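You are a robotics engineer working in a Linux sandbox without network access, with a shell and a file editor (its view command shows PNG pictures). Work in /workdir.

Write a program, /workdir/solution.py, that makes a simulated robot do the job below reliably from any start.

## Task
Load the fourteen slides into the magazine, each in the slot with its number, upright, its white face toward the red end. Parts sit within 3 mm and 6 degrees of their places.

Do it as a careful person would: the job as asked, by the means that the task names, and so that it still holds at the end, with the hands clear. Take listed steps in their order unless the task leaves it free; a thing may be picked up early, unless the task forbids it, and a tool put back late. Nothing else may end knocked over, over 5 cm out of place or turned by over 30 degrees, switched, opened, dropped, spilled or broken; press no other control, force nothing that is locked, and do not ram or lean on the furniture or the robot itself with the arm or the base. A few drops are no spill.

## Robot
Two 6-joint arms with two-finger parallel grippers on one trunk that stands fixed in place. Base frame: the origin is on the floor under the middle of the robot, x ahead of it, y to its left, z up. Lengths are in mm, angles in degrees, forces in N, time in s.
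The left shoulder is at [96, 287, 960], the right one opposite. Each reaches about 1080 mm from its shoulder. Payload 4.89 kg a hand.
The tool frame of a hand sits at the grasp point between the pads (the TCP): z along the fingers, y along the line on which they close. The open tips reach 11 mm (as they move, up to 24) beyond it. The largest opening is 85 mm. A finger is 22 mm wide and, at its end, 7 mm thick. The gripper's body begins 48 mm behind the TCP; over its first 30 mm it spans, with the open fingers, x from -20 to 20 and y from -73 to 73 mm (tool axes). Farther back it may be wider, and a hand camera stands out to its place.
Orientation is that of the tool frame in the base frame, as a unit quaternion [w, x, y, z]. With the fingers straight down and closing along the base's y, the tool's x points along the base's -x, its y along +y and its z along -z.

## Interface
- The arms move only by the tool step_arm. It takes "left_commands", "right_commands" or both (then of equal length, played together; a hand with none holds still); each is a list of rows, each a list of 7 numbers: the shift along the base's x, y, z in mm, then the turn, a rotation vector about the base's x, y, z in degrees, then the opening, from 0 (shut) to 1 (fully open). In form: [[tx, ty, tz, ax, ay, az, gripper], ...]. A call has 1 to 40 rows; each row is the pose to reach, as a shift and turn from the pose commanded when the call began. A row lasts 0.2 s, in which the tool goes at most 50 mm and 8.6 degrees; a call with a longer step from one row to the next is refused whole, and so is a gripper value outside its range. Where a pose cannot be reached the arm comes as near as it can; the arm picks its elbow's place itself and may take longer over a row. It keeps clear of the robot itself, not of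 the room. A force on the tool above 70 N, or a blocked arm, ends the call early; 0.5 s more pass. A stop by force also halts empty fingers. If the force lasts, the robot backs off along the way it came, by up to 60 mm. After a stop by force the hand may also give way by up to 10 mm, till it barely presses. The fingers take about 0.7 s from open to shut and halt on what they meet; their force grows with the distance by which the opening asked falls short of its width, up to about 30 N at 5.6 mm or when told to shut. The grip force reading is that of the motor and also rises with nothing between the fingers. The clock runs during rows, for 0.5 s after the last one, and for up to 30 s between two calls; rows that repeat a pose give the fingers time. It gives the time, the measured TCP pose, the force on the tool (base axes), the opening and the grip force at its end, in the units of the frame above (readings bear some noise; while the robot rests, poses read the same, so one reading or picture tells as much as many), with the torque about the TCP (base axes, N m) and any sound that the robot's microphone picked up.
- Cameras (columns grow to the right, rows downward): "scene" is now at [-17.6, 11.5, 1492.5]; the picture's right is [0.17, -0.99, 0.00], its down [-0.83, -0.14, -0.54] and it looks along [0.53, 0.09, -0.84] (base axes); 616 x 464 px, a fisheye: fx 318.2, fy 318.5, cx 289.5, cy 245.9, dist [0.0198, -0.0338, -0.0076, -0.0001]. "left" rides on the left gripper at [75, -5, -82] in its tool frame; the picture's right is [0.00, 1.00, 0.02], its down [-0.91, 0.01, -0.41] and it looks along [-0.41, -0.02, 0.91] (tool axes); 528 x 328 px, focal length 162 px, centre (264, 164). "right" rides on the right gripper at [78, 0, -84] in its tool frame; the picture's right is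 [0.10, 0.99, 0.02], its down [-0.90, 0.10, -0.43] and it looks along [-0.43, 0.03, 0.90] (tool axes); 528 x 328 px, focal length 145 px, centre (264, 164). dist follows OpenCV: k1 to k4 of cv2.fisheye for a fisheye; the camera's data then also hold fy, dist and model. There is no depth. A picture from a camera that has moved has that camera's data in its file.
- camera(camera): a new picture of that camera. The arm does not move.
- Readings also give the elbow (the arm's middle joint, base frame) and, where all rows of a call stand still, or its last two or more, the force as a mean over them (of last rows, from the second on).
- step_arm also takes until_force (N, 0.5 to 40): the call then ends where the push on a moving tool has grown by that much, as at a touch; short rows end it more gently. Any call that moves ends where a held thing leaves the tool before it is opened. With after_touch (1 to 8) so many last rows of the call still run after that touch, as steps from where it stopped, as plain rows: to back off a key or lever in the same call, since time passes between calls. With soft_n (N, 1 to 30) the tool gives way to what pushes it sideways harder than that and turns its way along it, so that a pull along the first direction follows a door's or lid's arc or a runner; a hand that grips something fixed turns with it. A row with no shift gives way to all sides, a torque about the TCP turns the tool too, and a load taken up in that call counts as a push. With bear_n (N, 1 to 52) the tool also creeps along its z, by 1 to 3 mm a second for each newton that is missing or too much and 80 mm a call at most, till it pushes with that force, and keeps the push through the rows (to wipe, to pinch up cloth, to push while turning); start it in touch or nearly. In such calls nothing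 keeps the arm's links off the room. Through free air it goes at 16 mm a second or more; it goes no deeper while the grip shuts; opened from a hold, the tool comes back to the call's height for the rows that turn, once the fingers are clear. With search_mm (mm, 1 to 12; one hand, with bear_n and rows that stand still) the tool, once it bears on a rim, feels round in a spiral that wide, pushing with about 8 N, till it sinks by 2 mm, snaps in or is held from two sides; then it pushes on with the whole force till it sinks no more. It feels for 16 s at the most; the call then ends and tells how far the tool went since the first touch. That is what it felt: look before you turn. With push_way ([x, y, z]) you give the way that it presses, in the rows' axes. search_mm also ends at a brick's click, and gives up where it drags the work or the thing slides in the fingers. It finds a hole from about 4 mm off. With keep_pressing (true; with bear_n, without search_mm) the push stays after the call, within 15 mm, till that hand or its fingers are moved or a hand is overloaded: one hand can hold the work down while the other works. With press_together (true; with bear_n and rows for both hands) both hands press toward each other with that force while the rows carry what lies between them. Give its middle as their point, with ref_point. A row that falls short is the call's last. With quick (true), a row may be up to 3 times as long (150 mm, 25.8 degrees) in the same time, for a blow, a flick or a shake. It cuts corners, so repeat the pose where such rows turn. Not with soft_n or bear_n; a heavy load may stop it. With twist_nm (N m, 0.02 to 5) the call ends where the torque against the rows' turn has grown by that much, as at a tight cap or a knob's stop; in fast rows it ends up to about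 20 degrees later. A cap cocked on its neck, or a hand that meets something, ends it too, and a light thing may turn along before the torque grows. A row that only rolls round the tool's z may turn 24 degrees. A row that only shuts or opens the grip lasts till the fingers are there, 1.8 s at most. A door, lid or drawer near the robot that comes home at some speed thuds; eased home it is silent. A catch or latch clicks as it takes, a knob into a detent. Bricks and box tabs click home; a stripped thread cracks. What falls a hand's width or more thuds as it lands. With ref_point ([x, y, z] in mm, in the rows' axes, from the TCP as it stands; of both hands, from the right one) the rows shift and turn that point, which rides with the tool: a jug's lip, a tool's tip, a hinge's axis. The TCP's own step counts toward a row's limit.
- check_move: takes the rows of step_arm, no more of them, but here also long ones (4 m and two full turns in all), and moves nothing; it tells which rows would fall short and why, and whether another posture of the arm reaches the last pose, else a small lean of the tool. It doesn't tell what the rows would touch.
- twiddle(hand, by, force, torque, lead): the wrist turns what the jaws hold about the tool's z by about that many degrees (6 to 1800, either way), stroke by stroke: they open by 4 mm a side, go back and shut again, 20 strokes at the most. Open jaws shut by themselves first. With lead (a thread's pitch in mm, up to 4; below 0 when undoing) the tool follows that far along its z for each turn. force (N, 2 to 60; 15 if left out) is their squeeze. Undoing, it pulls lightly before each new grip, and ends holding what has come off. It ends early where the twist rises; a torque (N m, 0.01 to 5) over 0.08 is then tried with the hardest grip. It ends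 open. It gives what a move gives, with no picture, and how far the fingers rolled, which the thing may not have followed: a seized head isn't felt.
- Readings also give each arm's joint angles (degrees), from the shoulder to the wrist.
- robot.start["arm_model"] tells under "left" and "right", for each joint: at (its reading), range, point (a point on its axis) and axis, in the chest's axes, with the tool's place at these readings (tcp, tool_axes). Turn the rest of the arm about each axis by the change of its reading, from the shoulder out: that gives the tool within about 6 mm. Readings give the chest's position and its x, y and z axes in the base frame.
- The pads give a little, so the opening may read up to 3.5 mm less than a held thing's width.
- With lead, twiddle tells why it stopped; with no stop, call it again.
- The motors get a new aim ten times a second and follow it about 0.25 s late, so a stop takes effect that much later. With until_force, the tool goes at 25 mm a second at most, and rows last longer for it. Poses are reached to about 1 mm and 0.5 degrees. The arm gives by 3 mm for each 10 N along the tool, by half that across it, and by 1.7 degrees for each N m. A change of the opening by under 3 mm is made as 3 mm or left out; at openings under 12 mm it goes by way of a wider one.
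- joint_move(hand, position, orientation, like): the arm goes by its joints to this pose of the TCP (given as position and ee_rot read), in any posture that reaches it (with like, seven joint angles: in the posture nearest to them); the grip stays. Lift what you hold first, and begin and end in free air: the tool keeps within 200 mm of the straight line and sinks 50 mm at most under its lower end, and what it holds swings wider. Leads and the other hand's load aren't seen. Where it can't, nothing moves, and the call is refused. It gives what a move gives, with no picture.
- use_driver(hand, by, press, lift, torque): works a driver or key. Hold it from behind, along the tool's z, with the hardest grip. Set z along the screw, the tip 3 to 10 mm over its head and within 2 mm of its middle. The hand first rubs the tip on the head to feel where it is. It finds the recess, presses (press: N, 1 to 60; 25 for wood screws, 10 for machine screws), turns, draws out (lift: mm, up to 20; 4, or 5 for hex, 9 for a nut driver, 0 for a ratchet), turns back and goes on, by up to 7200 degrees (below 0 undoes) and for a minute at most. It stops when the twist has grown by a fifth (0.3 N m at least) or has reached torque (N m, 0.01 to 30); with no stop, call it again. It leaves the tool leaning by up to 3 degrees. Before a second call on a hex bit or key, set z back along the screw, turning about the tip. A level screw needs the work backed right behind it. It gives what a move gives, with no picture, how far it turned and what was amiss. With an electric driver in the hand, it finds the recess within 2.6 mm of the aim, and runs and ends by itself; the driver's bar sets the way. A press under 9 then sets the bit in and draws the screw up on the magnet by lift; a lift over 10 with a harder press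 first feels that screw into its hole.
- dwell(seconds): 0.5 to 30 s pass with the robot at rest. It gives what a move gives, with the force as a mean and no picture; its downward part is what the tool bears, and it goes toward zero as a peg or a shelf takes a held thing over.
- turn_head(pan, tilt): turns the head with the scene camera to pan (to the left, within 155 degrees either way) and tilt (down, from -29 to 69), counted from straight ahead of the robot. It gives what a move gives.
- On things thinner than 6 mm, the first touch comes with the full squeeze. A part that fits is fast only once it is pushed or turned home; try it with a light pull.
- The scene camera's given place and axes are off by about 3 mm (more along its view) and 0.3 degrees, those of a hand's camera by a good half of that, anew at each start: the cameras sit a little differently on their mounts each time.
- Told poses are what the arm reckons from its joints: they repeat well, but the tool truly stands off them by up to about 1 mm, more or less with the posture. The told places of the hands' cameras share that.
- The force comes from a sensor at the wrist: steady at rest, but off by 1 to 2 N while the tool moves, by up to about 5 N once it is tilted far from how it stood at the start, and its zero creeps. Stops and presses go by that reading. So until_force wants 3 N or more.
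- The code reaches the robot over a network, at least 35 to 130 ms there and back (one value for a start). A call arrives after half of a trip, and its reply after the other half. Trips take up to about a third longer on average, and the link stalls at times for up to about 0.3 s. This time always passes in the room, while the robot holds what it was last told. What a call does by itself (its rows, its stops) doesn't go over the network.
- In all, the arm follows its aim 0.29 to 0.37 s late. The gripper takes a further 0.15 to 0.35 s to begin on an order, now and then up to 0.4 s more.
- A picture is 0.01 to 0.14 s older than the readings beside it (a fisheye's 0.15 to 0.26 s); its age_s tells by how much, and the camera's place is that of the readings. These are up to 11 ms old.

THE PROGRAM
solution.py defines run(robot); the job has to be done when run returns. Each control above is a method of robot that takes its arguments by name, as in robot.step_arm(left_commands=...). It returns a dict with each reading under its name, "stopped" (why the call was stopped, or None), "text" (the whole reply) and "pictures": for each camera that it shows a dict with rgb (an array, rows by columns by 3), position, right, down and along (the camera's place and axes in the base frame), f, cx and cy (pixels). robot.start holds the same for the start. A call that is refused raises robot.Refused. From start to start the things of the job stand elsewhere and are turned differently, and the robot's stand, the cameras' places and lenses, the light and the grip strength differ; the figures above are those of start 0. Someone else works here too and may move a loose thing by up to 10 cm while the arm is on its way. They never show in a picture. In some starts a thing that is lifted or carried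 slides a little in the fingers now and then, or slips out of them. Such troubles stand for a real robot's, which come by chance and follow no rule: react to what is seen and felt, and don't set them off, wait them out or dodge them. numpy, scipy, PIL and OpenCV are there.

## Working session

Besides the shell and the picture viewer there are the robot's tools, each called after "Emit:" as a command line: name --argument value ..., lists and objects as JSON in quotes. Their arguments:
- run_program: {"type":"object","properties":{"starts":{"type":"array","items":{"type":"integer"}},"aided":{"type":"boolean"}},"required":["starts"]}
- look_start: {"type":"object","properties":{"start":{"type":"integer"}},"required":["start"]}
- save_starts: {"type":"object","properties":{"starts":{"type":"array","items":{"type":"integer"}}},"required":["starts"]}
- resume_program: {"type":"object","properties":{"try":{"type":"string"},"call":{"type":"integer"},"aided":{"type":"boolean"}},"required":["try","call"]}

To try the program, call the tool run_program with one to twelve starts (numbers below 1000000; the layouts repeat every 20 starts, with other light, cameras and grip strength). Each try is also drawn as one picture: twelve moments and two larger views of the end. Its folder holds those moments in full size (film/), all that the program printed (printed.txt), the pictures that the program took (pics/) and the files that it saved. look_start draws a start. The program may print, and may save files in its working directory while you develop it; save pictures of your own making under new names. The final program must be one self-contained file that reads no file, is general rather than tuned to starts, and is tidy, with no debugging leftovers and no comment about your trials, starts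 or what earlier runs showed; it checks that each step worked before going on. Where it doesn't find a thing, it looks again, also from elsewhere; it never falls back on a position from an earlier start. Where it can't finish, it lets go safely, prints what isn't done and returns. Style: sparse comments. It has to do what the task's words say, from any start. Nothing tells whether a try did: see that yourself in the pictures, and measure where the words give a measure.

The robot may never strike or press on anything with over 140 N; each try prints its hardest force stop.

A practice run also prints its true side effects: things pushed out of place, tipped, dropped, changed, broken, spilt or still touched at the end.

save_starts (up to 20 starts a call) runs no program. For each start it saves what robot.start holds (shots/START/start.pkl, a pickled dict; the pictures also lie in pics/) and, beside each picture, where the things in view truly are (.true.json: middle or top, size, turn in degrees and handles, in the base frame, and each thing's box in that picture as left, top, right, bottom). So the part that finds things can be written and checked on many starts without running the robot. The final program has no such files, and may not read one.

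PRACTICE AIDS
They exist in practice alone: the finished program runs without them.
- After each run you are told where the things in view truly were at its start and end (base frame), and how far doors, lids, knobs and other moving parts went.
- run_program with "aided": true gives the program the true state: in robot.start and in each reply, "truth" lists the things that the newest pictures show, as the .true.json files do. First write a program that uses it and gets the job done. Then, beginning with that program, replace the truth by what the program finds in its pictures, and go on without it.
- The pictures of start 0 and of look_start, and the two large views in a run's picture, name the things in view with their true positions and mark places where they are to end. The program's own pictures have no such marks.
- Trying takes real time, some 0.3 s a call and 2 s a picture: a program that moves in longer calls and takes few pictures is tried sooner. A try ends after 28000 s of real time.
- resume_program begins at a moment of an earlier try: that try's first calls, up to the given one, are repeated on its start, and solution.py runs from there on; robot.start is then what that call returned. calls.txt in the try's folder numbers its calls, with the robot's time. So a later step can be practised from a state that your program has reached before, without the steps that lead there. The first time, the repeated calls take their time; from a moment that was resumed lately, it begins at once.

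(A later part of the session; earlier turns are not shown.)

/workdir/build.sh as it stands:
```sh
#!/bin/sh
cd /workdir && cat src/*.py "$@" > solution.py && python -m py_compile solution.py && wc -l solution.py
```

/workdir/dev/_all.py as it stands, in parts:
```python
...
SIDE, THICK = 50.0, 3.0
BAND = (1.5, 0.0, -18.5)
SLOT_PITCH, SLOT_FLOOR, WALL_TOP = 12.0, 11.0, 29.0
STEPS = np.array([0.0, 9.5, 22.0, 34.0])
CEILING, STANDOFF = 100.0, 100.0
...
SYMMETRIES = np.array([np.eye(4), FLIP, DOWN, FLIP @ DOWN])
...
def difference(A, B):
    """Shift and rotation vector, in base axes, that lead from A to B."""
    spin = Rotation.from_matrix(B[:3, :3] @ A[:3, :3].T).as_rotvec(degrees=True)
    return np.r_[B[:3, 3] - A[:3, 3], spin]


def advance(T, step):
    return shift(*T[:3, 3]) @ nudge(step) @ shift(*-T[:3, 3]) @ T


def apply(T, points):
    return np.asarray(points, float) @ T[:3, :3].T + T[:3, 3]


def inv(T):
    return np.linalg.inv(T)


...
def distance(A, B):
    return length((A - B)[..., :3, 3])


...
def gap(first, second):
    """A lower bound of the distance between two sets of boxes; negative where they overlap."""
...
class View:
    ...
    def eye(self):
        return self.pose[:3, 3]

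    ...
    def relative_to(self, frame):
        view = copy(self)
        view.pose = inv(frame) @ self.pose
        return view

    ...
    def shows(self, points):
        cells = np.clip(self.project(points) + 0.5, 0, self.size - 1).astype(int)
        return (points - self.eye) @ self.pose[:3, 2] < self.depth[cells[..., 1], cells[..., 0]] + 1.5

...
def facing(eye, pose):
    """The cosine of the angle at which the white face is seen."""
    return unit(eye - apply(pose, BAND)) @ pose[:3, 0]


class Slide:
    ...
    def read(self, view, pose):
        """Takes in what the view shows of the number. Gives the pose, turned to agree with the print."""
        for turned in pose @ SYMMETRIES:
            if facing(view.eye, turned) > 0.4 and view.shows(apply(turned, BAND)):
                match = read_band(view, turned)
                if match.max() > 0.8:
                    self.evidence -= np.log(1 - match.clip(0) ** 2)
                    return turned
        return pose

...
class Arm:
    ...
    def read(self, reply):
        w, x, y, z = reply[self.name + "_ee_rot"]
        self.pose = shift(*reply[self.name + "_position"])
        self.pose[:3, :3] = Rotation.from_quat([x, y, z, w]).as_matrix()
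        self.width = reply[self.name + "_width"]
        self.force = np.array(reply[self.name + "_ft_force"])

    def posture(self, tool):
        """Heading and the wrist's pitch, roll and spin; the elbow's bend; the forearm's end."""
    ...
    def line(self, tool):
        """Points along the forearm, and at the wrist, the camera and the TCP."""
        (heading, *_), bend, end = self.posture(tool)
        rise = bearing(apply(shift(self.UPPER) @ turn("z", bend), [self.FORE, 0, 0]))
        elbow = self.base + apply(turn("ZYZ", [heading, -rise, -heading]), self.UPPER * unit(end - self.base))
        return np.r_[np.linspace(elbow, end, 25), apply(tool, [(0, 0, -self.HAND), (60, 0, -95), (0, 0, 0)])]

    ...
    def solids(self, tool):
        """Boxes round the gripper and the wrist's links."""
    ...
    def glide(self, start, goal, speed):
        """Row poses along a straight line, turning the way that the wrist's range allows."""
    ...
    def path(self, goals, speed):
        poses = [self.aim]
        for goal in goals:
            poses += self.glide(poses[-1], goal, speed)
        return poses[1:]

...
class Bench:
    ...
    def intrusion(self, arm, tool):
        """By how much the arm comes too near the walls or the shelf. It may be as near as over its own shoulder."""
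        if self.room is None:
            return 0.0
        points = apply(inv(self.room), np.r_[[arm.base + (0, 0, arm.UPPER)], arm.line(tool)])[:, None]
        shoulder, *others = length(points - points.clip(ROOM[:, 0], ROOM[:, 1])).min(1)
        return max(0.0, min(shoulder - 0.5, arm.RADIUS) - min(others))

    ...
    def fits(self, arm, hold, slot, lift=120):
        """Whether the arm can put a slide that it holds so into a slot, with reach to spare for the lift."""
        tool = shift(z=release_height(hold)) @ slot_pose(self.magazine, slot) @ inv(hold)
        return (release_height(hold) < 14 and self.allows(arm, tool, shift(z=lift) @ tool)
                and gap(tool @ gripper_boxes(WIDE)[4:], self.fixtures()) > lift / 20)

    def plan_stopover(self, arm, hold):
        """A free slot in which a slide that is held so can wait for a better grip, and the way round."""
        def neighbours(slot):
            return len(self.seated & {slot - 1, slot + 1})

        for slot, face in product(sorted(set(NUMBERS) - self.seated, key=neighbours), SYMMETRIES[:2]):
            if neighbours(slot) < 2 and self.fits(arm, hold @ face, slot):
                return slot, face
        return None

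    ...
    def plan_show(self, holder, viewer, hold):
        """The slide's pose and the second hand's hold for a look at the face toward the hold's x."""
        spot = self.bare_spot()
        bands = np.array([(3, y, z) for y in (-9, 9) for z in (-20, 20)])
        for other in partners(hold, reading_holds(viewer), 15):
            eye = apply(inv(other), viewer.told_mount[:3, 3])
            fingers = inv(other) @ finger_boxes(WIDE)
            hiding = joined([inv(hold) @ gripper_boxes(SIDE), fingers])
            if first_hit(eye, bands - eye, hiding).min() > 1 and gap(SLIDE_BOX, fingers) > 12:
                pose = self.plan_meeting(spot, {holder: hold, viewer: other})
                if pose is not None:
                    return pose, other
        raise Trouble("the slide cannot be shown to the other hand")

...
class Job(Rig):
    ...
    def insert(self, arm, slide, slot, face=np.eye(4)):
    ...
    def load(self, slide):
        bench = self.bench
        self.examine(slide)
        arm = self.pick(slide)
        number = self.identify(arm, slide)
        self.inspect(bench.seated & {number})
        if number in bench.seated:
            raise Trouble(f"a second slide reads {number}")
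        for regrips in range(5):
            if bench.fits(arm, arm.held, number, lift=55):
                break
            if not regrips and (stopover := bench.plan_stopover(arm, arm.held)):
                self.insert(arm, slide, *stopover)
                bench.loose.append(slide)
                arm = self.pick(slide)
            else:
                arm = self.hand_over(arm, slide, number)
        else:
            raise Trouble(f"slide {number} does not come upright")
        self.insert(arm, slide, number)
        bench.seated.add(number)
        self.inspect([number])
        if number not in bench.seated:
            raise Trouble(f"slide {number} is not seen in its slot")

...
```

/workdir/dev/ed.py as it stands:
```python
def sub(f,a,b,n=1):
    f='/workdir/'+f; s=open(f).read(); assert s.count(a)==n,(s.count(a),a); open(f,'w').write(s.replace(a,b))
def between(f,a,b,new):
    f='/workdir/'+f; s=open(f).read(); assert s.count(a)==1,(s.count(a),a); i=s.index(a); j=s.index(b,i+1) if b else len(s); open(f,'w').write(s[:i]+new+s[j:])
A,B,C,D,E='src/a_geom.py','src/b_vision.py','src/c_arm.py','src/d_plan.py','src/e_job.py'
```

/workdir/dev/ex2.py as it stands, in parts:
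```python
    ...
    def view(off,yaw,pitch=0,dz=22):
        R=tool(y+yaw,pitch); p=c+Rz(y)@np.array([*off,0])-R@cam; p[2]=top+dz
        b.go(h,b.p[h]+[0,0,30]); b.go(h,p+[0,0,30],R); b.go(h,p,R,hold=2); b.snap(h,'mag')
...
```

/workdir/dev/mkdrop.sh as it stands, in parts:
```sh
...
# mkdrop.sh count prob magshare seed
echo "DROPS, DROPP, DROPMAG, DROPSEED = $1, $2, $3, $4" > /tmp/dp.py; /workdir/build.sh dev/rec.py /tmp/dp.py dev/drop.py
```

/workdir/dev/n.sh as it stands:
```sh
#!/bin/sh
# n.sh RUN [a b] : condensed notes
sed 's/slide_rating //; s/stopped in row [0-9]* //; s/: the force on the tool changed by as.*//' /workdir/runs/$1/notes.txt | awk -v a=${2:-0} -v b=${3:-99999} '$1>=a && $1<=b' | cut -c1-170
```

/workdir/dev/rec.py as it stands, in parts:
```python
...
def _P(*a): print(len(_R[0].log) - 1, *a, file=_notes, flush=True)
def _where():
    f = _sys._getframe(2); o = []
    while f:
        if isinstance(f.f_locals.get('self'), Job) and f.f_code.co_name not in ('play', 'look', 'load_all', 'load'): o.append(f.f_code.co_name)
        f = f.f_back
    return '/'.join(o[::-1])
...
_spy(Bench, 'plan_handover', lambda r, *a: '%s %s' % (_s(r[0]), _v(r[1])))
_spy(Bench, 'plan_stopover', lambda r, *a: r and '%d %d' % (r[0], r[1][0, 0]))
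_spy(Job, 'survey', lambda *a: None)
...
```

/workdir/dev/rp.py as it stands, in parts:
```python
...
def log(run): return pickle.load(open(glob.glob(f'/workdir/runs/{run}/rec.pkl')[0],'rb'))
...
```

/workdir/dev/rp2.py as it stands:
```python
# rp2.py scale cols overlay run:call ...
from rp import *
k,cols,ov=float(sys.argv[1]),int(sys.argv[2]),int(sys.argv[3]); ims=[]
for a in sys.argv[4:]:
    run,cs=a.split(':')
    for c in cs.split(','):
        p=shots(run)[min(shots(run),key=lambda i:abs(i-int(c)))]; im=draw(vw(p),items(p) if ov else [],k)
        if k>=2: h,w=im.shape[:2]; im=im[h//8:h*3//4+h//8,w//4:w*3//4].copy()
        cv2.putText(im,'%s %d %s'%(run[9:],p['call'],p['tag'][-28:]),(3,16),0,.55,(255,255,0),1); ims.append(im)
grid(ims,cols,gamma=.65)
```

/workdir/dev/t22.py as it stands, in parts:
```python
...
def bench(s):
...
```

Emit:
run_program --starts '[20,3,8,40]' --aided true

```text
start 20: the program ran to its end; ended at 1066 s after 550 calls; force stops 0; side effects: none; picture: runs/017_start20/film.png
truly, at the start (base frame, mm): slide magazine middle [772.0, 113.0, 756.0], turned -178.0 degrees; mounted slide middle [940.0, -138.0, 798.0], turned -117.0 degrees; mounted slide middle [888.0, 553.0, 786.0], turned 59.0 degrees; mounted slide middle [751.0, 453.0, 774.0], turned 59.0 degrees; mounted slide middle [882.0, -109.0, 786.0], turned 63.0 degrees; mounted slide middle [807.0, 419.0, 786.0], turned 59.0 degrees; mounted slide middle [786.0, 538.0, 773.0], turned -115.0 degrees; mounted slide middle [847.0, -179.0, 786.0], turned 63.0 degrees; mounted slide middle [943.0, 519.0, 798.0], turned 59.0 degrees; mounted slide middle [847.0, 486.0, 786.0], turned -121.0 degrees; mounted slide middle [810.0, -75.0, 773.0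], turned -114.0 degrees; mounted slide middle [863.0, 386.0, 798.0], turned 59.0 degrees; mounted slide middle [975.0, -68.0, 798.0], turned -116.0 degrees; mounted slide middle [916.0, -39.0, 786.0], turned -116.0 degrees; mounted slide middle [858.0, -11.0, 774.0], turned 64.0 degrees; sorting stand middle [882.0, -109.0, 761.0], turned -116.0 degrees
truly, at the end (base frame, mm): slide magazine middle [772.0, 113.0, 756.0], turned -178.0 degrees; mounted slide middle [753.0, 111.0, 776.0], turned 92.0 degrees; mounted slide middle [838.0, 115.0, 776.0], turned 92.0 degrees; mounted slide middle [694.0, 109.0, 776.0], turned 93.0 degrees; mounted slide middle [789.0, 113.0, 776.0], turned 92.0 degrees; mounted slide middle [729.0, 110.0, 776.0], turned 92.0 degrees; mounted slide middle [813.0, 114.0, 776.0], turned 93.0 degrees; mounted slide middle [706.0, 110.0, 776.0], turned 93.0 degrees; mounted slide middle [777.0, 113.0, 776.0], turned 92.0 degrees; mounted slide middle [717.0, 110.0, 776.0], turned 92.0 degrees; mounted slide middle [849.0, 116.0, 776.0], turned 92.0 degrees; mounted slide middle [802.0, 113.0, 776.0], turned 92.0 degrees; mounted slide middle [825.0, 116.0, 776.0], turned 93.0 degrees; mounted slide middle [741.0, 111.0, 776.0], turned 92.0 degrees; mounted slide middle [766.0, 113.0, 776.0], turned 92.0 degrees
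Setback: the arms would meet
All slides are in their slots.

start 3: the program ran to its end; ended at 848 s after 520 calls; force stops 0; side effects: none; picture: runs/017_start3/film.png
truly, at the start (base frame, mm): slide magazine middle [743.0, 70.0, 765.0], turned 8.0 degrees; mounted slide middle [763.0, -174.0, 782.0], turned 85.0 degrees; mounted slide middle [820.0, 262.0, 795.0], turned 100.0 degrees; mounted slide middle [777.0, -93.0, 782.0], turned 80.0 degrees; mounted slide middle [838.0, -190.0, 795.0], turned -101.0 degrees; mounted slide middle [730.0, 331.0, 782.0], turned -83.0 degrees; mounted slide middle [756.0, 251.0, 783.0], turned -80.0 degrees; mounted slide middle [916.0, -126.0, 807.0], turned 79.0 degrees; mounted slide middle [857.0, 427.0, 807.0], turned 100.0 degrees; mounted slide middle [824.0, -267.0, 795.0], turned 80.0 degrees; mounted slide middle [884.0, 274.0, 807.0], turned 100.0 degrees; mounted slide middle [806.0, 339.0, 795.0], turned -80.0 degrees; mounted slide middle [902.0, -202.0, 807.0], turned -100.0 degrees; mounted slide middle [852.0, -114.0, 795.0], turned 80.0 degrees; mounted slide middle [793.0, 416.0, 795.0], turned -80.0 degrees; sorting stand middle [838.0, -190.0, 770.0], turned -100.0 degrees
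truly, at the end (base frame, mm): slide magazine middle [743.0, 70.0, 765.0], turned 8.0 degrees; mounted slide middle [760.0, 72.0, 784.0], turned -83.0 degrees; mounted slide middle [677.0, 61.0, 784.0], turned -82.0 degrees; mounted slide middle [820.0, 80.0, 784.0], turned -82.0 degrees; mounted slide middle [725.0, 67.0, 784.0], turned -83.0 degrees; mounted slide middle [784.0, 75.0, 784.0], turned -82.0 degrees; mounted slide middle [701.0, 64.0, 784.0], turned -82.0 degrees; mounted slide middle [808.0, 80.0, 784.0], turned -82.0 degrees; mounted slide middle [737.0, 69.0, 784.0], turned -82.0 degrees; mounted slide middle [796.0, 77.0, 784.0], turned -82.0 degrees; mounted slide middle [665.0, 60.0, 784.0], turned -82.0 degrees; mounted slide middle [713.0, 66.0, 784.0], turned -82.0 degrees; mounted slide middle [689.0, 63.0, 784.0], turned -82.0 degrees; mounted slide middle [772.0, 74.0, 784.0], turned -82.0 degrees; mounted slide middle [749.0, 71.0, 784.0], turned -82.0 degrees
Setback: the arms would meet
All slides are in their slots.

start 8: the program ran to its end; ended at 690 s after 436 calls; force stops 0; side effects: none; picture: runs/017_start8/film.png
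truly, at the start (base frame, mm): slide magazine middle [703.0, 55.0, 766.0], turned -9.0 degrees; mounted slide middle [941.0, 208.0, 809.0], turned 96.0 degrees; mounted slide middle [830.0, -151.0, 797.0], turned -91.0 degrees; mounted slide middle [812.0, 196.0, 785.0], turned 96.0 degrees; mounted slide middle [749.0, -150.0, 784.0], turned -91.0 degrees; mounted slide middle [753.0, -247.0, 784.0], turned -89.0 degrees; mounted slide middle [828.0, -229.0, 797.0], turned -91.0 degrees; mounted slide middle [926.0, 363.0, 809.0], turned -84.0 degrees; mounted slide middle [893.0, -230.0, 809.0], turned -91.0 degrees; mounted slide middle [789.0, 283.0, 784.0], turned 87.0 degrees; mounted slide middle [862.0, 357.0, 797.0], turned -84.0 degrees; mounted slide middle [827.0, -307.0, 797.0], turned 89.0 degrees; mounted slide middle [877.0, 202.0, 797.0], turned -84.0 degrees; mounted slide middle [895.0, -152.0, 809.0], turned 89.0 degrees; mounted slide middle [869.0, 279.0, 797.0], turned 96.0 degrees; sorting stand middle [828.0, -229.0, 772.0], turned -91.0 degrees
truly, at the end (base frame, mm): slide magazine middle [703.0, 55.0, 766.0], turned -9.0 degrees; mounted slide middle [721.0, 52.0, 786.0], turned -99.0 degrees; mounted slide middle [780.0, 42.0, 786.0], turned -99.0 degrees; mounted slide middle [685.0, 58.0, 786.0], turned -99.0 degrees; mounted slide middle [744.0, 49.0, 786.0], turned -99.0 degrees; mounted slide middle [661.0, 62.0, 786.0], turned -99.0 degrees; mounted slide middle [769.0, 44.0, 786.0], turned -99.0 degrees; mounted slide middle [697.0, 56.0, 786.0], turned -99.0 degrees; mounted slide middle [756.0, 45.0, 786.0], turned -99.0 degrees; mounted slide middle [626.0, 67.0, 786.0], turned -99.0 degrees; mounted slide middle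 [673.0, 60.0, 786.0], turned -99.0 degrees; mounted slide middle [649.0, 64.0, 786.0], turned -99.0 degrees; mounted slide middle [733.0, 50.0, 786.0], turned -99.0 degrees; mounted slide middle [709.0, 54.0, 786.0], turned -99.0 degrees
All slides are in their slots.

start 40: the program ran to its end; ended at 1096 s after 582 calls; force stops 0; side effects: none; picture: runs/017_start40/film.png
truly, at the start (base frame, mm): slide magazine middle [772.0, 113.0, 756.0], turned -178.0 degrees; mounted slide middle [940.0, -138.0, 798.0], turned -117.0 degrees; mounted slide middle [888.0, 553.0, 786.0], turned 59.0 degrees; mounted slide middle [751.0, 453.0, 774.0], turned 59.0 degrees; mounted slide middle [882.0, -109.0, 786.0], turned 63.0 degrees; mounted slide middle [807.0, 419.0, 786.0], turned 59.0 degrees; mounted slide middle [786.0, 538.0, 773.0], turned -115.0 degrees; mounted slide middle [847.0, -179.0, 786.0], turned 63.0 degrees; mounted slide middle [943.0, 519.0, 798.0], turned 59.0 degrees; mounted slide middle [847.0, 486.0, 786.0], turned -121.0 degrees; mounted slide middle [810.0, -75.0, 773.0], turned -114.0 degrees; mounted slide middle [863.0, 386.0, 798.0], turned 59.0 degrees; mounted slide middle [975.0, -68.0, 798.0], turned -116.0 degrees; mounted slide middle [916.0, -39.0, 786.0], turned -116.0 degrees; mounted slide middle [858.0, -11.0, 774.0], turned 64.0 degrees
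truly, at the end (base frame, mm): slide magazine middle [772.0, 113.0, 756.0], turned -177.0 degrees; mounted slide middle [753.0, 112.0, 776.0], turned 93.0 degrees; mounted slide middle [837.0, 115.0, 776.0], turned 93.0 degrees; mounted slide middle [693.0, 109.0, 776.0], turned 92.0 degrees; mounted slide middle [789.0, 114.0, 776.0], turned 93.0 degrees; mounted slide middle [729.0, 110.0, 776.0], turned 93.0 degrees; mounted slide middle [814.0, 115.0, 776.0], turned 92.0 degrees; mounted slide middle [706.0, 110.0, 776.0], turned 93.0 degrees; mounted slide middle [778.0, 112.0, 776.0], turned 93.0 degrees; mounted slide middle [717.0, 110.0, 776.0], turned 93.0 degrees; mounted slide middle [849.0, 115.0, 776.0], turned 93.0 degrees; mounted slide middle [801.0, 114.0, 776.0], turned 93.0 degrees; mounted slide middle [825.0, 115.0, 776.0], turned 92.0 degrees; mounted slide middle [741.0, 112.0, 776.0], turned 92.0 degrees; mounted slide middle [766.0, 112.0, 776.0], turned 92.0 degrees
Setback: the arms would meet
All slides are in their slots.
```

```bash
cd /workdir && for s in 20 3 40; do echo == $s; c=$(grep -m1 TROUBLE runs/017_start$s/notes.txt | cut -d' ' -f1); dev/n.sh 017_start$s $((c-14)) $((c+6)); done
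```

```text
== 20
228 sight 0.79 
230 sight 0.88 
234 find_hold 0.93 d[ 0.2 -0.2  0.   0.   0.3  0. ] n=1 
234 plan_handover [752.  -6.  85.] n[ 0.1 -0.6 -0.8] z[ 0.1  0.8 -0.6] [  0.    0.   15.5 -69.3 -69.3 -69.3] 
240 find_hold 0.54 d[ 0.6 -0.1 -0.6 -0.1 -0.1 -0. ] n=2 
240 read_band 6 0.84 0.84 
242 TROUBLE load the arms would meet
246 STOP let_go/feel (right hand)
== 3
261 find_hold 0.55 d[-0.1  0.2 -0.  -0.1  0.2  0.1] n=2 
261 read_band 14 0.81 0.78 
261 plan_handover [703. -50.  85.] n[-0.1  0.6  0.8] z[ 0.1  0.8 -0.6] [ 4.2  0.  35.9  0.  15.   0. ] 
268 find_hold 0.54 d[-0.1  0.2 -0.1 -0.1  0.1  0.1] n=2 
268 read_band 14 0.78 0.77 
268 read_band 8 0.87 0.84 
270 TROUBLE load the arms would meet
272 STOP let_go/travel/cross/move (left hand): the held thing left the tool; the comma
== 40
227 sight 0.97 
227 read_band 1 0.97 0.84 
227 plan_stopover 9 1 
227 plan_pick right [  3.1   0.   38.7   0.  -15.    0. ] 62.0 slide [809. -75.  36.] n[-0.9  0.4  0. ] z[-0. -0. -1.] 
229 sight 0.90 
233 find_hold 0.92 d[-0.1  0.4 -1.  -0.   0.1 -0. ] n=1 
233 plan_handover [752.  -8.  86.] n[ 0.1 -0.6 -0.8] z[ 0.1  0.8 -0.6] [  0.    0.   15.5 -69.3 -69.3 -69.3] 
239 find_hold 0.58 d[-0.7 -0.2  0.9  0.2  0.4  0.1] n=2 
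239 read_band 6 0.90 0.90 
241 TROUBLE load the arms would meet
245 STOP let_go/feel (right hand)
```

```bash
cd /workdir && cat > /tmp/a.py <<'EOF'
import sys; sys.path.insert(0,'/workdir/dev')
from rp import *
for run,c in (('017_start20',240),('017_start3',268)):
    L=log(run); A=[Arm(n,L[0][2]) for n in ('left','right')]
    for i in range(c-3,c+5):
        n,k,r=L[i]
        if 'left_position' in r:
            for a,h in zip(A,k['state']['held']): a.read(r); a.held=h; a.opening=a.width
        S=[a.solids(a.pose) for a in A]; G=np.array([[gap(x[None],y[None]) for y in S[1]] for x in S[0]])
        print(i,n,k['tag'],[None if h is None else difference(np.eye(4),h).round() for h in k['state']['held']],G.min().round(1),np.unravel_index(G.argmin(),G.shape))
EOF
python /tmp/a.py; dev/n.sh 017_start3 245 261; python dev/rp2.py 2 3 1 017_start20:239,240 017_start3:260,261,267,268
```

```text
237 step_arm hand_over/meeting/cross/move [None, array([  5.,  -0.,  32.,   0., -14.,   0.])] 52.5 (np.int64(2), np.int64(7))
238 step_arm hand_over/move [None, array([  5.,  -0.,  32.,   0., -14.,   0.])] 6.0 (np.int64(0), np.int64(4))
239 camera hand_over/sight_hold [None, array([  5.,  -0.,  32.,   0., -14.,   0.])] 6.0 (np.int64(0), np.int64(4))
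240 camera hand_over/sight_hold [None, array([  5.,  -0.,  32.,   0., -14.,   0.])] 6.0 (np.int64(0), np.int64(4))
241 step_arm hand_over/meeting/grip/move [None, array([   6.,   -0.,   32.,   23.,    0., -178.])] 6.0 (np.int64(0), np.int64(4))
242 step_arm hand_over/meeting/move [None, array([   6.,   -0.,   32.,   23.,    0., -178.])] 74.3 (np.int64(0), np.int64(7))
243 step_arm let_go/travel/park/cross/move [None, array([   6.,   -0.,   32.,   23.,    0., -178.])] 306.1 (np.int64(4), np.int64(11))
244 step_arm let_go/travel/cross/move [None, array([   6.,   -0.,   32.,   23.,    0., -178.])] 181.2 (np.int64(4), np.int64(11))
265 step_arm hand_over/meeting/cross/move [array([ -1.,   0.,  15.,  69.,  69., -69.]), None] 53.9 (np.int64(5), np.int64(0))
266 step_arm hand_over/move [array([ -1.,   0.,  15.,  69.,  69., -69.]), None] 10.9 (np.int64(5), np.int64(1))
267 camera hand_over/sight_hold [array([ -1.,   0.,  15.,  69.,  69., -69.]), None] 10.9 (np.int64(5), np.int64(1))
268 camera hand_over/sight_hold [array([ -1.,   0.,  15.,  69.,  69., -69.]), None] 10.9 (np.int64(5), np.int64(1))
269 step_arm hand_over/meeting/grip/move [array([ -1.,   0.,  15., -70.,  70.,  69.]), None] 10.9 (np.int64(5), np.int64(1))
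270 step_arm hand_over/meeting/move [array([ -1.,   0.,  15., -70.,  70.,  69.]), None] 78.0 (np.int64(5), np.int64(0))
271 step_arm let_go/travel/park/cross/move [array([ -1.,   0.,  15., -70.,  70.,  69.]), None] 267.8 (np.int64(11), np.int64(5))
272 step_arm let_go/travel/cross/move [array([ -1.,   0.,  15., -70.,  70.,  69.]), None] 197.0 (np.int64(11), np.int64(5))
245 sight 0.72 
245 read_band 14 0.93 0.75 
249 find_hold 0.87 d[-0.2  0.2 -0.2 -0.1  0.1  0. ] n=1 
249 read_band 14 0.95 0.74 
249 plan_handover [703. -50.  85.] n[-0.1  0.6  0.8] z[ 0.1  0.8 -0.6] [  0.    0.   15.5  69.3  69.3 -69.3] 
255 find_hold 0.48 d[ 1.1 -0.3 -0.3 -0.1  1.8  0. ] n=2 
255 read_band 14 0.87 0.80 
261 find_hold 0.55 d[-0.1  0.2 -0.  -0.1  0.2  0.1] n=2 
261 read_band 14 0.81 0.78 
261 plan_handover [703. -50.  85.] n[-0.1  0.6  0.8] z[ 0.1  0.8 -0.6] [ 4.2  0.  35.9  0.  15.   0. ] 
```

View /workdir/m1.png

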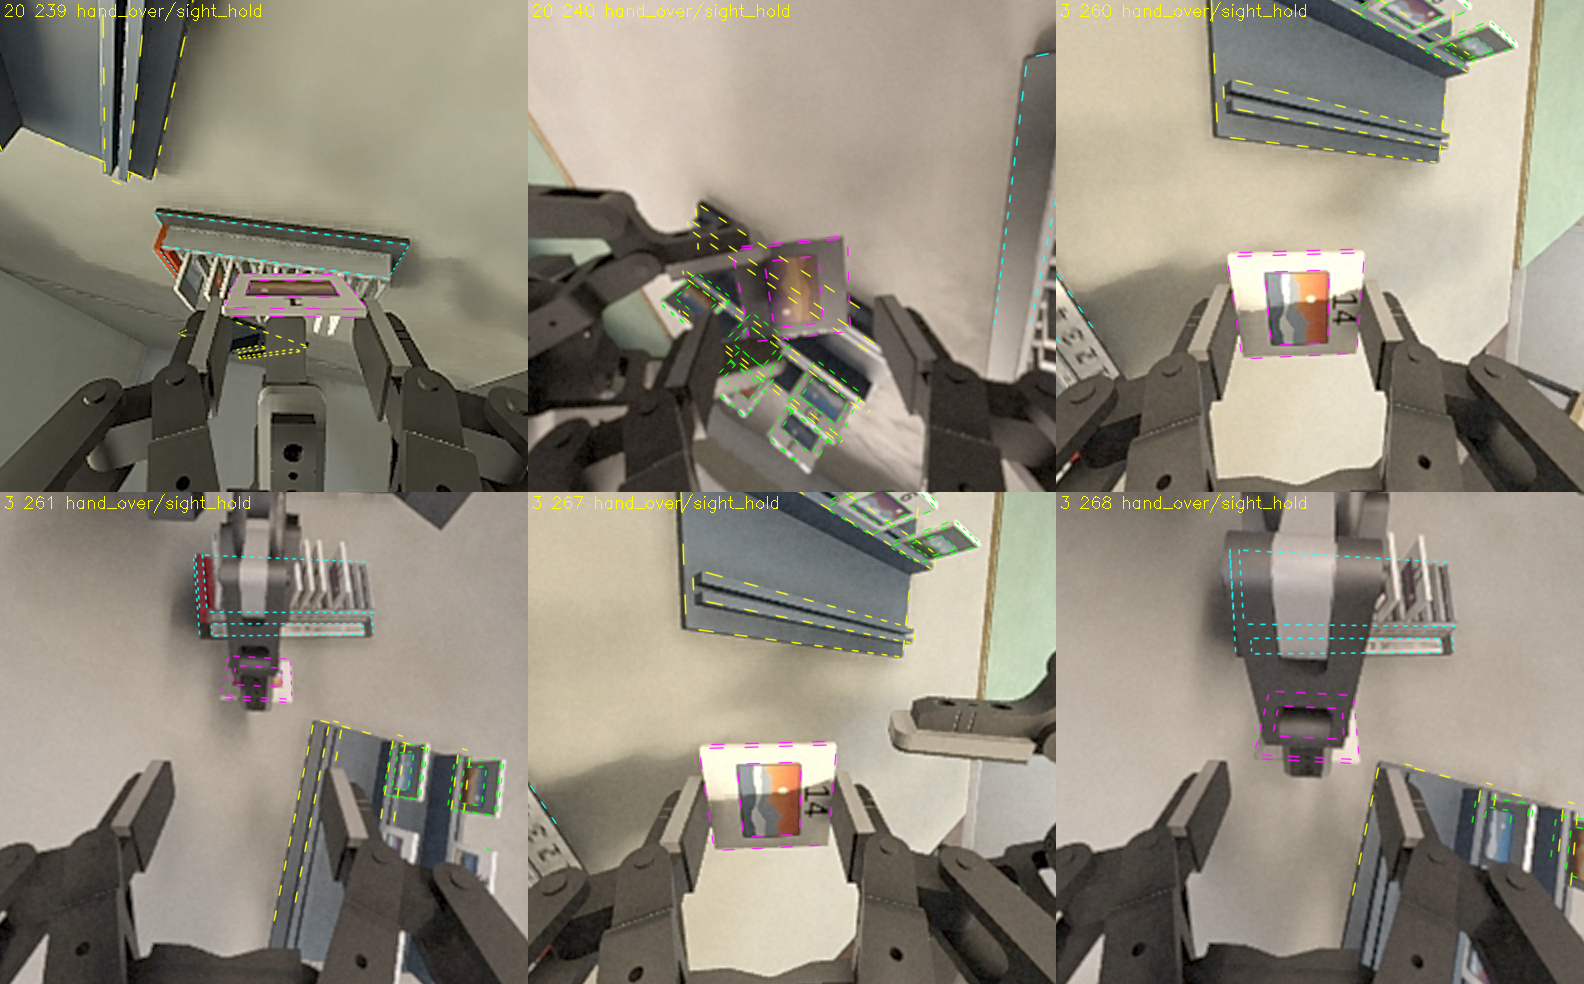

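```bash
cd /workdir && cat > /tmp/e.py <<'EOF'
import sys; sys.path.insert(0,'/workdir/dev')
from ed import *
sub(A,'''BAND = (1.5, 0.0, -18.5)
''','''BAND = (1.5, 0.0, -18.5)
BAND_SPOTS = np.add(BAND, list(product([1], (-10, 0, 10), (-5, 0, 5))))
''')
sub(B,'''        for turned in pose @ SYMMETRIES:
            if facing(view.eye, turned) > 0.4 and view.shows(apply(turned, BAND)):
''','''        for turned in [pose] if self.evidence.any() else pose @ SYMMETRIES:
            if facing(view.eye, turned) > 0.4 and view.shows(apply(turned, BAND_SPOTS)).all():
''')
sub(D,'''        bands = np.array([(3, y, z) for y in (-9, 9) for z in (-20, 20)])
''','''        bands = np.r_[BAND_SPOTS, BAND_SPOTS * (1, 1, -1)] * 1.1
''')
sub(D,'def plan_stopover(self, arm, hold):','def plan_stopover(self, arm, hold, lift=120):')
sub(D,'self.fits(arm, hold @ face, slot):','self.fits(arm, hold @ face, slot, lift):')
sub(E,'bench.plan_stopover(arm, arm.held)','bench.plan_stopover(arm, arm.held, lift=55)')
sub('dev/rec.py',"lambda r, *a: r and '%d %d' % (r[0], r[1][0, 0]))","lambda r, *a: '%d %d' % (r[0], r[1][0, 0]) if r and 'pick' not in _where() else None)")
EOF
python /tmp/e.py; cat > dev/moved.py <<'EOF'

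# the belief is shifted, as if someone had moved the thing
_travel = Job.travel; _mv = [0]; _mr = []
def _moving(self, arm, *goals):
    if not _mr: _mr.append(np.random.default_rng(int(self.robot.start['pictures']['left']['rgb'].astype(int).sum())))
    return _travel(self, arm, *goals)
def _maybe(self, what, slide):
    rg, b = _mr[0], self.bench
    if _mv[0] >= 4 or rg.random() > .16: return
    _mv[0] += 1; a = rg.uniform(0, 7); d = rg.choice([12, 25, 50, 90]); st = [np.cos(a) * d, np.sin(a) * d, 0, 0, 0, rg.normal() * 8]
    if what == 'mag': b.magazine = advance(b.magazine, st)
    else:
        k = int(np.argmin([distance(s, slide.pose) for s in b.stands])); D = advance(b.stands[k], st) @ inv(b.stands[k])
        for s in b.loose:
            if distance(s.pose, b.stands[k]) < 150: s.pose = D @ s.pose; s.views = [v.relative_to(inv(D)) for v in s.views]
        b.stands[k] = D @ b.stands[k]
    _P('MOVED', what, np.array(st))
Job.travel = _moving
def _hook(name, what, k):
    f = getattr(Job, name)
    def g(self, *a):
        _maybe(self, what, a[k]); return f(self, *a)
    setattr(Job, name, g)
_hook('examine', 'stand', 0); _hook('insert', 'mag', 1)
EOF
./build.sh dev/rec.py dev/moved.py;  timeout 500 python dev/t22.py 2>&1 | grep -o '[a-z0-9]*:X\|[a-z0-9]*:[0-9.]*/X' | sort | uniq -c
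```

```text
1606 solution.py
      1 flat:0.7/X
      1 t30:1.0/X
```

Emit:
run_program --starts '[60,23,42,47]' --aided true

```text
start 60: the program ran to its end; ended at 10624 s after 5650 calls; force stops 0; side effects: none; picture: runs/018_start60/film.png
truly, at the start (base frame, mm): slide magazine middle [771.0, 113.0, 756.0], turned -178.0 degrees; mounted slide middle [940.0, -138.0, 798.0], turned -117.0 degrees; mounted slide middle [887.0, 553.0, 786.0], turned 59.0 degrees; mounted slide middle [751.0, 453.0, 774.0], turned 59.0 degrees; mounted slide middle [882.0, -109.0, 786.0], turned 63.0 degrees; mounted slide middle [807.0, 419.0, 786.0], turned 59.0 degrees; mounted slide middle [786.0, 538.0, 773.0], turned -115.0 degrees; mounted slide middle [847.0, -179.0, 786.0], turned 63.0 degrees; mounted slide middle [943.0, 520.0, 798.0], turned 59.0 degrees; mounted slide middle [847.0, 486.0, 786.0], turned -121.0 degrees; mounted slide middle [810.0, -75.0, 773.0], turned -114.0 degrees; mounted slide middle [863.0, 386.0, 798.0], turned 59.0 degrees; mounted slide middle [975.0, -68.0, 798.0], turned -116.0 degrees; mounted slide middle [917.0, -39.0, 786.0], turned -116.0 degrees; mounted slide middle [858.0, -10.0, 774.0], turned 64.0 degrees; sorting stand middle [847.0, 486.0, 761.0], turned -121.0 degrees
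truly, at the end (base frame, mm): slide magazine middle [771.0, 113.0, 756.0], turned -177.0 degrees; mounted slide middle [790.0, 114.0, 775.0], turned -88.0 degrees; mounted slide middle [837.0, 116.0, 775.0], turned 92.0 degrees; mounted slide middle [694.0, 110.0, 775.0], turned 93.0 degrees; mounted slide middle [754.0, 113.0, 776.0], turned -88.0 degrees; mounted slide middle [774.0, 232.0, 741.0], turned -90.0 degrees; mounted slide middle [813.0, 114.0, 776.0], turned 93.0 degrees; mounted slide middle [706.0, 110.0, 776.0], turned 93.0 degrees; mounted slide middle [778.0, 114.0, 775.0], turned 93.0 degrees; mounted slide middle [717.0, 111.0, 776.0], turned 92.0 degrees; mounted slide middle [725.0, -7.0, 741.0], turned -91.0 degrees; mounted slide middle [801.0, 114.0, 776.0], turned 93.0 degrees; mounted slide middle [825.0, 116.0, 775.0], turned 93.0 degrees; mounted slide middle [612.0, 32.0, 741.0], turned -90.0 degrees; mounted slide middle [765.0, 113.0, 776.0], turned 92.0 degrees
Setback: a slide is not where it was seen
Setback: a slide is not where it was seen
Setback: a slide is not where it was seen
Setback: the arms would meet
Setback: the slide does not go into slot 6
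Setback: a slide is not where it was seen
Setback: a slide is not where it was seen
Setback: a slide is not where it was seen
Setback: something is in the way of the right hand
Setback: the slide does not go into slot 1
Setback: a slide is not where it was seen
Setback: a slide is not where it was seen
Setback: a slide is not where it was seen
Setback: a slide is not where it was seen
Setback: the slide does not go into slot 1
Setback: the slide does not go into slot 10
Setback: the slide does not go into slot 11
Setback: the slide does not go into slot 11
Setback: the slide does not go into slot 11
Setback: no handover brings the slide upright
Setback: the slide does not go into slot 11
Setback: no handover brings the slide upright
Setback: the slide does not go into slot 11
Setback: a slide is not where it was seen
Setback: a slide is not where it was seen
Setback: the slide does not go into slot 1
Setback: the slide does not go into slot 1
Setback: the slide does not go into slot 1
Setback: the slide slipped out of the left hand
Setback: the slide does not go into slot 10
Setback: the slide does not go into slot 11
Setback: the arms would meet
Setback: the slide does not go into slot 11
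Setback: the slide does not go into slot 11
Setback: the slide does not go into slot 11
Setback: the slide does not go into slot 11
Setback: no handover brings the slide upright
Setback: no handover brings the slide upright
Setback: the slide does not go into slot 10
Setback: the slide does not go into slot 10
Not done: slides [1, 2, 3, 4, 5, 7, 8, 10, 11, 12, 13, 14] are not in their slots.

start 23: the program ran to its end; ended at 3 s after 2 calls; force stops 0; side effects: none; picture: runs/018_start23/film.png
truly, at the start (base frame, mm): slide magazine middle [743.0, 70.0, 765.0], turned 8.0 degrees; mounted slide middle [763.0, -174.0, 782.0], turned 85.0 degrees; mounted slide middle [820.0, 262.0, 795.0], turned 100.0 degrees; mounted slide middle [777.0, -93.0, 782.0], turned 80.0 degrees; mounted slide middle [838.0, -190.0, 795.0], turned -101.0 degrees; mounted slide middle [730.0, 331.0, 782.0], turned -83.0 degrees; mounted slide middle [756.0, 251.0, 783.0], turned -80.0 degrees; mounted slide middle [916.0, -126.0, 807.0], turned 79.0 degrees; mounted slide middle [857.0, 427.0, 807.0], turned 100.0 degrees; mounted slide middle [824.0, -267.0, 795.0], turned 80.0 degrees; mounted slide middle [884.0, 274.0, 807.0], turned 100.0 degrees; mounted slide middle [806.0, 339.0, 795.0], turned -80.0 degrees; mounted slide middle [902.0, -202.0, 807.0], turned -100.0 degrees; mounted slide middle [852.0, -114.0, 795.0], turned 80.0 degrees; mounted slide middle [793.0, 416.0, 795.0], turned -80.0 degrees; sorting stand middle [838.0, -190.0, 770.0], turned -100.0 degrees
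truly, at the end (base frame, mm): slide magazine middle [743.0, 70.0, 765.0], turned 8.0 degrees; mounted slide middle [763.0, -174.0, 782.0], turned 85.0 degrees; mounted slide middle [820.0, 262.0, 795.0], turned 100.0 degrees; mounted slide middle [777.0, -93.0, 782.0], turned 80.0 degrees; mounted slide middle [838.0, -190.0, 795.0], turned -101.0 degrees; mounted slide middle [730.0, 331.0, 782.0], turned -83.0 degrees; mounted slide middle [756.0, 251.0, 783.0], turned -80.0 degrees; mounted slide middle [916.0, -126.0, 807.0], turned 79.0 degrees; mounted slide middle [857.0, 427.0, 807.0], turned 100.0 degrees; mounted slide middle [824.0, -267.0, 795.0], turned 80.0 degrees; mounted slide middle [884.0, 274.0, 807.0], turned 100.0 degrees; mounted slide middle [806.0, 339.0, 795.0], turned -80.0 degrees; mounted slide middle [902.0, -202.0, 807.0], turned -100.0 degrees; mounted slide middle [852.0, -114.0, 795.0], turned 80.0 degrees; mounted slide middle [793.0, 416.0, 795.0], turned -80.0 degrees
Setback: stopped in row 5 (left hand): the arm was blocked; the commanded pose is now the measured one
Setback: stopped in row 4 (left hand): the arm was blocked (forearm on something outside); the commanded pose is now the measured one
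Not done: slides [1, 2, 3, 4, 5, 6, 7, 8, 9, 10, 11, 12, 13, 14] are not in their slots.

start 42: the program ran to its end; ended at 2727 s after 1443 calls; force stops 0; side effects: none; picture: runs/018_start42/film.png
truly, at the start (base frame, mm): slide magazine middle [609.0, 61.0, 749.0], turned 3.0 degrees; mounted slide middle [777.0, 191.0, 780.0], turned -70.0 degrees; mounted slide middle [634.0, -181.0, 780.0], turned 49.0 degrees; mounted slide middle [583.0, -241.0, 780.0], turned -131.0 degrees; mounted slide middle [722.0, 337.0, 780.0], turned -70.0 degrees; mounted slide middle [592.0, -151.0, 767.0], turned 58.0 degrees; mounted slide middle [625.0, -72.0, 767.0], turned 43.0 degrees; mounted slide middle [734.0, -165.0, 792.0], turned -131.0 degrees; mounted slide middle [783.0, 360.0, 792.0], turned 110.0 degrees; mounted slide middle [677.0, 236.0, 767.0], turned -71.0 degrees; mounted slide middle [683.0, -224.0, 792.0], turned -131.0 degrees; mounted slide middle [728.0, 176.0, 767.0], turned 108.0 degrees; mounted slide middle [838.0, 214.0, 792.0], turned -70.0 degrees; mounted slide middle [750.0, 264.0, 780.0], turned 110.0 degrees; mounted slide middle [685.0, -122.0, 780.0], turned -131.0 degrees; sorting stand middle [750.0, 264.0, 755.0], turned -70.0 degrees
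truly, at the end (base frame, mm): slide magazine middle [609.0, 61.0, 749.0], turned 3.0 degrees; mounted slide middle [626.0, 63.0, 769.0], turned -87.0 degrees; mounted slide middle [634.0, -181.0, 780.0], turned 49.0 degrees; mounted slide middle [687.0, 64.0, 769.0], turned -87.0 degrees; mounted slide middle [591.0, 60.0, 769.0], turned -87.0 degrees; mounted slide middle [651.0, 63.0, 769.0], turned -88.0 degrees; mounted slide middle [567.0, 59.0, 769.0], turned -87.0 degrees; mounted slide middle [675.0, 64.0, 769.0], turned -87.0 degrees; mounted slide middle [603.0, 61.0, 769.0], turned -87.0 degrees; mounted slide middle [663.0, 63.0, 769.0], turned -87.0 degrees; mounted slide middle [531.0, 58.0, 769.0], turned -87.0 degrees; mounted slide middle [578.0, 60.0, 769.0], turned -87.0 degrees; mounted slide middle [555.0, 59.0, 769.0], turned -87.0 degrees; mounted slide middle [639.0, 63.0, 769.0], turned -88.0 degrees; mounted slide middle [615.0, 62.0, 769.0], turned -87.0 degrees
Setback: a slide is not where it was seen
Setback: a slide is not where it was seen
Setback: a slide is not where it was seen
Setback: a slide is not where it was seen
Setback: a slide is not where it was seen
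Setback: a slide is not where it was seen
Not done: slides [2] are not in their slots.

start 47: the program ran to its end; ended at 1106 s after 640 calls; force stops 0; side effects: none; picture: runs/018_start47/film.png
truly, at the start (base frame, mm): slide magazine middle [605.0, 92.0, 747.0], turned -9.0 degrees; mounted slide middle [713.0, 390.0, 790.0], turned 73.0 degrees; mounted slide middle [532.0, 291.0, 765.0], turned 78.0 degrees; mounted slide middle [650.0, 408.0, 778.0], turned 73.0 degrees; mounted slide middle [628.0, 334.0, 778.0], turned 73.0 degrees; mounted slide middle [668.0, 240.0, 790.0], turned -107.0 degrees; mounted slide middle [606.0, 259.0, 778.0], turned 73.0 degrees; mounted slide middle [577.0, 340.0, 765.0], turned -101.0 degrees; mounted slide middle [677.0, -84.0, 790.0], turned 132.0 degrees; mounted slide middle [729.0, -142.0, 790.0], turned -48.0 degrees; mounted slide middle [681.0, -185.0, 778.0], turned -48.0 degrees; mounted slide middle [629.0, -127.0, 778.0], turned -48.0 degrees; mounted slide middle [733.0, -243.0, 778.0], turned 132.0 degrees; mounted slide middle [576.0, -181.0, 765.0], turned 130.0 degrees; mounted slide middle [637.0, -213.0, 765.0], turned -45.0 degrees; sorting stand middle [628.0, 334.0, 753.0], turned -107.0 degrees
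truly, at the end (base frame, mm): slide magazine middle [605.0, 92.0, 747.0], turned -9.0 degrees; mounted slide middle [623.0, 89.0, 767.0], turned -99.0 degrees; mounted slide middle [682.0, 80.0, 767.0], turned -99.0 degrees; mounted slide middle [587.0, 94.0, 767.0], turned -99.0 degrees; mounted slide middle [647.0, 85.0, 767.0], turned -99.0 degrees; mounted slide middle [564.0, 99.0, 767.0], turned -99.0 degrees; mounted slide middle [670.0, 81.0, 767.0], turned -99.0 degrees; mounted slide middle [599.0, 93.0, 767.0], turned -99.0 degrees; mounted slide middle [658.0, 84.0, 767.0], turned -99.0 degrees; mounted slide middle [528.0, 105.0, 767.0], turned -99.0 degrees; mounted slide middle [575.0, 97.0, 767.0], turned -99.0 degrees; mounted slide middle [552.0, 101.0, 767.0], turned -99.0 degrees; mounted slide middle [635.0, 87.0, 767.0], turned -99.0 degrees; mounted slide middle [611.0, 90.0, 767.0], turned -99.0 degrees
Setback: the slide slipped out of the left hand
Setback: a slide is not where it was seen
Setback: a slide is not where it was seen
Setback: a slide is not where it was seen
Setback: the slide slipped out of the right hand
All slides are in their slots.
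```

```bash
cd /workdir && cat > /tmp/a.py <<'EOF'
import sys; sys.path.insert(0,'/workdir/dev')
from t22 import *
from rp import log
L=log('018_start23'); b=bench(23); a=b.arms[0]
for n,k,r in L:
    a.read(r); print(n,r['left_position'],r['left_joint angles'],a.posture(a.pose)[0],apply(inv(b.room),r['left_elbow']).round(),apply(inv(b.room),a.line(a.pose)[[0,24]]).round().tolist(),b.intrusion(a,a.pose))
for s in [x+d for d in (0,20,40) for x in range(10)]:
    b=bench(s); a=b.arms[0]; print(s,a.pose[:3,3].round(),round(a.posture(a.pose)[0][0]),round(b.intrusion(a,a.pose)),round(max(b.intrusion(a,p) for p in a.glide(a.pose,a.home,20))),end=' | ')
EOF
python /tmp/a.py
```

```text
start [391.3, 604.4, 1003.4] [-49.8, -16.1, 0.0, 124.4, 108.4, 90.0, -49.8] [ 49.84  -0.16  -0.01 -49.84] [-417.  864.  620.] [[-422.0, 868.0, 620.0], [-182.0, 1153.0, 497.0]] 0.0
step_arm [425.7, 511.9, 1076.2] [-34.6, -18.9, 0.0, 115.4, 96.9, 90.5, -34.6] [ 34.68  -0.42   0.41 -34.79] [-455.  875.  614.] [[-459.0, 880.0, 614.0], [-139.0, 1102.0, 569.0]] 18.89997925317539
step_arm [430.2, 500.8, 1082.3] [-32.8, -18.7, 0.0, 114.4, 95.9, 90.4, -32.8] [ 32.79  -0.25   0.39 -32.91] [-457.  879.  614.] [[-460.0, 885.0, 614.0], [-132.0, 1096.0, 576.0]] 22.87557701560455
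0 [ 598.  428. 1024.] 15 3 0 | 1 [ 515.  218. 1039.] -8 0 3 | 2 [ 577.  272. 1064.] -2 0 0 | 3 [ 587.  240. 1002.] -5 0 0 | 4 [ 508.  323. 1061.] 5 5 3 | 5 [ 568.  455. 1072.] 19 0 0 | 6 [ 593.  522. 1011.] 25 0 0 | 7 [ 510.  233. 1074.] -7 0 0 | 8 [ 505.  243. 1034.] -5 1 1 | 9 [ 568.  266. 1099.] -2 0 0 | 20 [ 491.  439. 1082.] 20 15 10 | 21 [ 628.  290. 1060.] 0 0 0 | 22 [ 666.  324. 1026.] 4 0 0 | 23 [ 391.  604. 1003.] 50 0 40 | 24 [ 577.  234. 1014.] -6 0 0 | 25 [ 509.  393. 1030.] 14 0 0 | 26 [ 480.  401. 1028.] 16 0 0 | 27 [ 577.  368. 1051.] 9 0 0 | 28 [407. 243. 975.] -7 8 8 | 29 [ 558.  263. 1015.] -3 0 0 | 40 [ 508.  401. 1050.] 15 0 0 | 41 [ 513.  226. 1090.] -7 6 6 | 42 [ 663.  285. 1010.] 0 0 0 | 43 [ 593.  195. 1043.] -9 0 0 | 44 [ 579.  236. 1081.] -5 0 0 | 45 [ 539.  440. 1049.] 19 0 0 | 46 [ 603.  411. 1068.] 13 0 0 | 47 [ 688.  373. 1035.] 8 0 0 | 48 [484. 283. 975.] 0 0 1 | 49 [562. 310. 998.] 3 0 0 | 
```

```bash
cd /workdir && dev/n.sh 018_start42 | grep -E "MOVED|TROUBLE|find_slides|track|find_mag" | head -60 | cut -c1-130
```

```text
3 find_magazine 0.75 [604.6  67.9 740.    0.    0.    2.7] 
10 find_magazine 0.79 [609.5  68.2 732.8   0.    0.    2.8] 
42 track stand 0.70 [-4.3 -3.4 -0.5] 
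42 track stand 0.61 [ 0.1 -7.5 -0.5] 
42 find_slides [ 633. -173.]: 0.79 0.78 0.68 0.63 0.60 0.56 
49 track stand 0.76 [ 1.1 -3.9  1.5] 
49 track stand 0.59 [ 0.9 -5.3  2. ] 
49 find_slides [748. 268.]: 0.88 0.80 0.73 0.71 0.70 0.59 0.58 
84 MOVED mag [49.4 -7.6  0.   0.   0.  -4.8]
94 track mag 0.70 [-4.7  9.5  4.7] 
97 find_magazine 0.80 [610.5  68.4 732.8   0.    0.    3.3] 
97 track mag 0.89 [-0.6 -7.4 -0.8] 
97 find_slides [659.  53.]: 0.57 
123 MOVED mag [10.1  6.4  0.   0.   0.  -3.2]
133 track mag 0.94 [-10.4  -6.5   3.2] 
133 find_slides [620.  67.]:  
152 track mag 0.94 [-0.1 -0.1  0.3] 
152 find_slides [610.  61.]:  
159 track stand 0.70 [ 1.1 -9.3 -1.5] 
159 track stand 0.65 [  2.3 -10.2  -1.5] 
159 find_slides [ 632. -172.]: 0.80 0.77 0.70 0.65 0.54 
166 track stand 0.79 [-1.3 -4.7  2.1] 
166 track stand 0.62 [-1.2 -5.   2.1] 
166 find_slides [751. 269.]: 0.80 0.76 0.73 0.72 0.55 
172 track mag 0.93 [ 0.3  0.2 -0. ] 
172 find_slides [461.  61.]:  
178 find_slides [482. 280.]:  
185 find_slides [879.  20.]:  
191 find_slides [ 440. -158.]:  
198 find_slides [900. 239.]: 0.74 
205 find_slides [ 858. -199.]: 0.57 
212 find_slides [712. 478.]:  
218 find_slides [503. 498.]:  
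225 find_slides [ 628. -398.]:  
231 find_slides [ 419. -377.]:  
238 find_slides [921. 458.]:  
245 find_slides [ 837. -418.]:  
313 MOVED stand [74.8 50.1  0.   0.   0.  -5.1]
315 TROUBLE load a slide is not where it was seen
321 track stand 0.37 [-12.4 -22.7   0.9] 
321 track stand 0.32 [-10.4 -15.6   2.1] 
324 find_magazine 0.76 [610.6  68.3 732.8   0.    0.    3.1] 
324 track stand 0.84 [ 2.3 -7.2  0.2] 
324 track stand 0.69 [ 2.6 -7.   0. ] 
324 find_slides [804. 385.]: 0.74 0.66 
330 track stand 0.76 [-0.4  1.6  0.1] 
330 track stand 0.54 [-1.9  0.4  0.1] 
330 find_slides [750. 262.]: 0.76 0.76 0.74 0.72 
336 track mag 0.93 [-1.1 -7.5 -0.5] 
336 find_slides [611.  68.]:  
343 track stand 0.68 [ 2.  -6.8 -0. ] 
343 track stand 0.61 [-9.3  2.  -0. ] 
343 find_slides [ 632. -174.]: 0.77 0.76 0.71 0.62 0.53 
350 find_slides [712. 478.]:  
356 find_slides [921. 458.]:  
362 find_slides [900. 239.]: 0.75 
368 find_slides [503. 498.]:  
484 TROUBLE load a slide is not where it was seen
490 track stand 0.70 [-5.2  4.4 -0.2] 
490 track stand 0.61 [-5.7  4.6  0. ] 
```

```bash
cd /workdir && dev/n.sh 018_start42 470 | grep -E -B3 "TROUBLE" | cut -c1-150 | head -30; python dev/rp2.py 2 3 1 018_start42:38,40,42,482,484
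```

```text
480 sight 0.77 
482 sight 0.70 
484 sight 0.20 
484 TROUBLE load a slide is not where it was seen
--
601 sight 0.73 
603 sight 0.70 
605 sight 0.07 
605 TROUBLE load a slide is not where it was seen
--
662 read_band 14 0.62 0.60 
664 sight 0.72 
666 sight 0.08 
666 TROUBLE load a slide is not where it was seen
--
723 sight 0.79 
725 sight 0.72 
727 sight 0.14 
727 TROUBLE load a slide is not where it was seen
--
784 sight 0.80 
786 sight 0.71 
788 sight 0.15 
788 TROUBLE load a slide is not where it was seen
```

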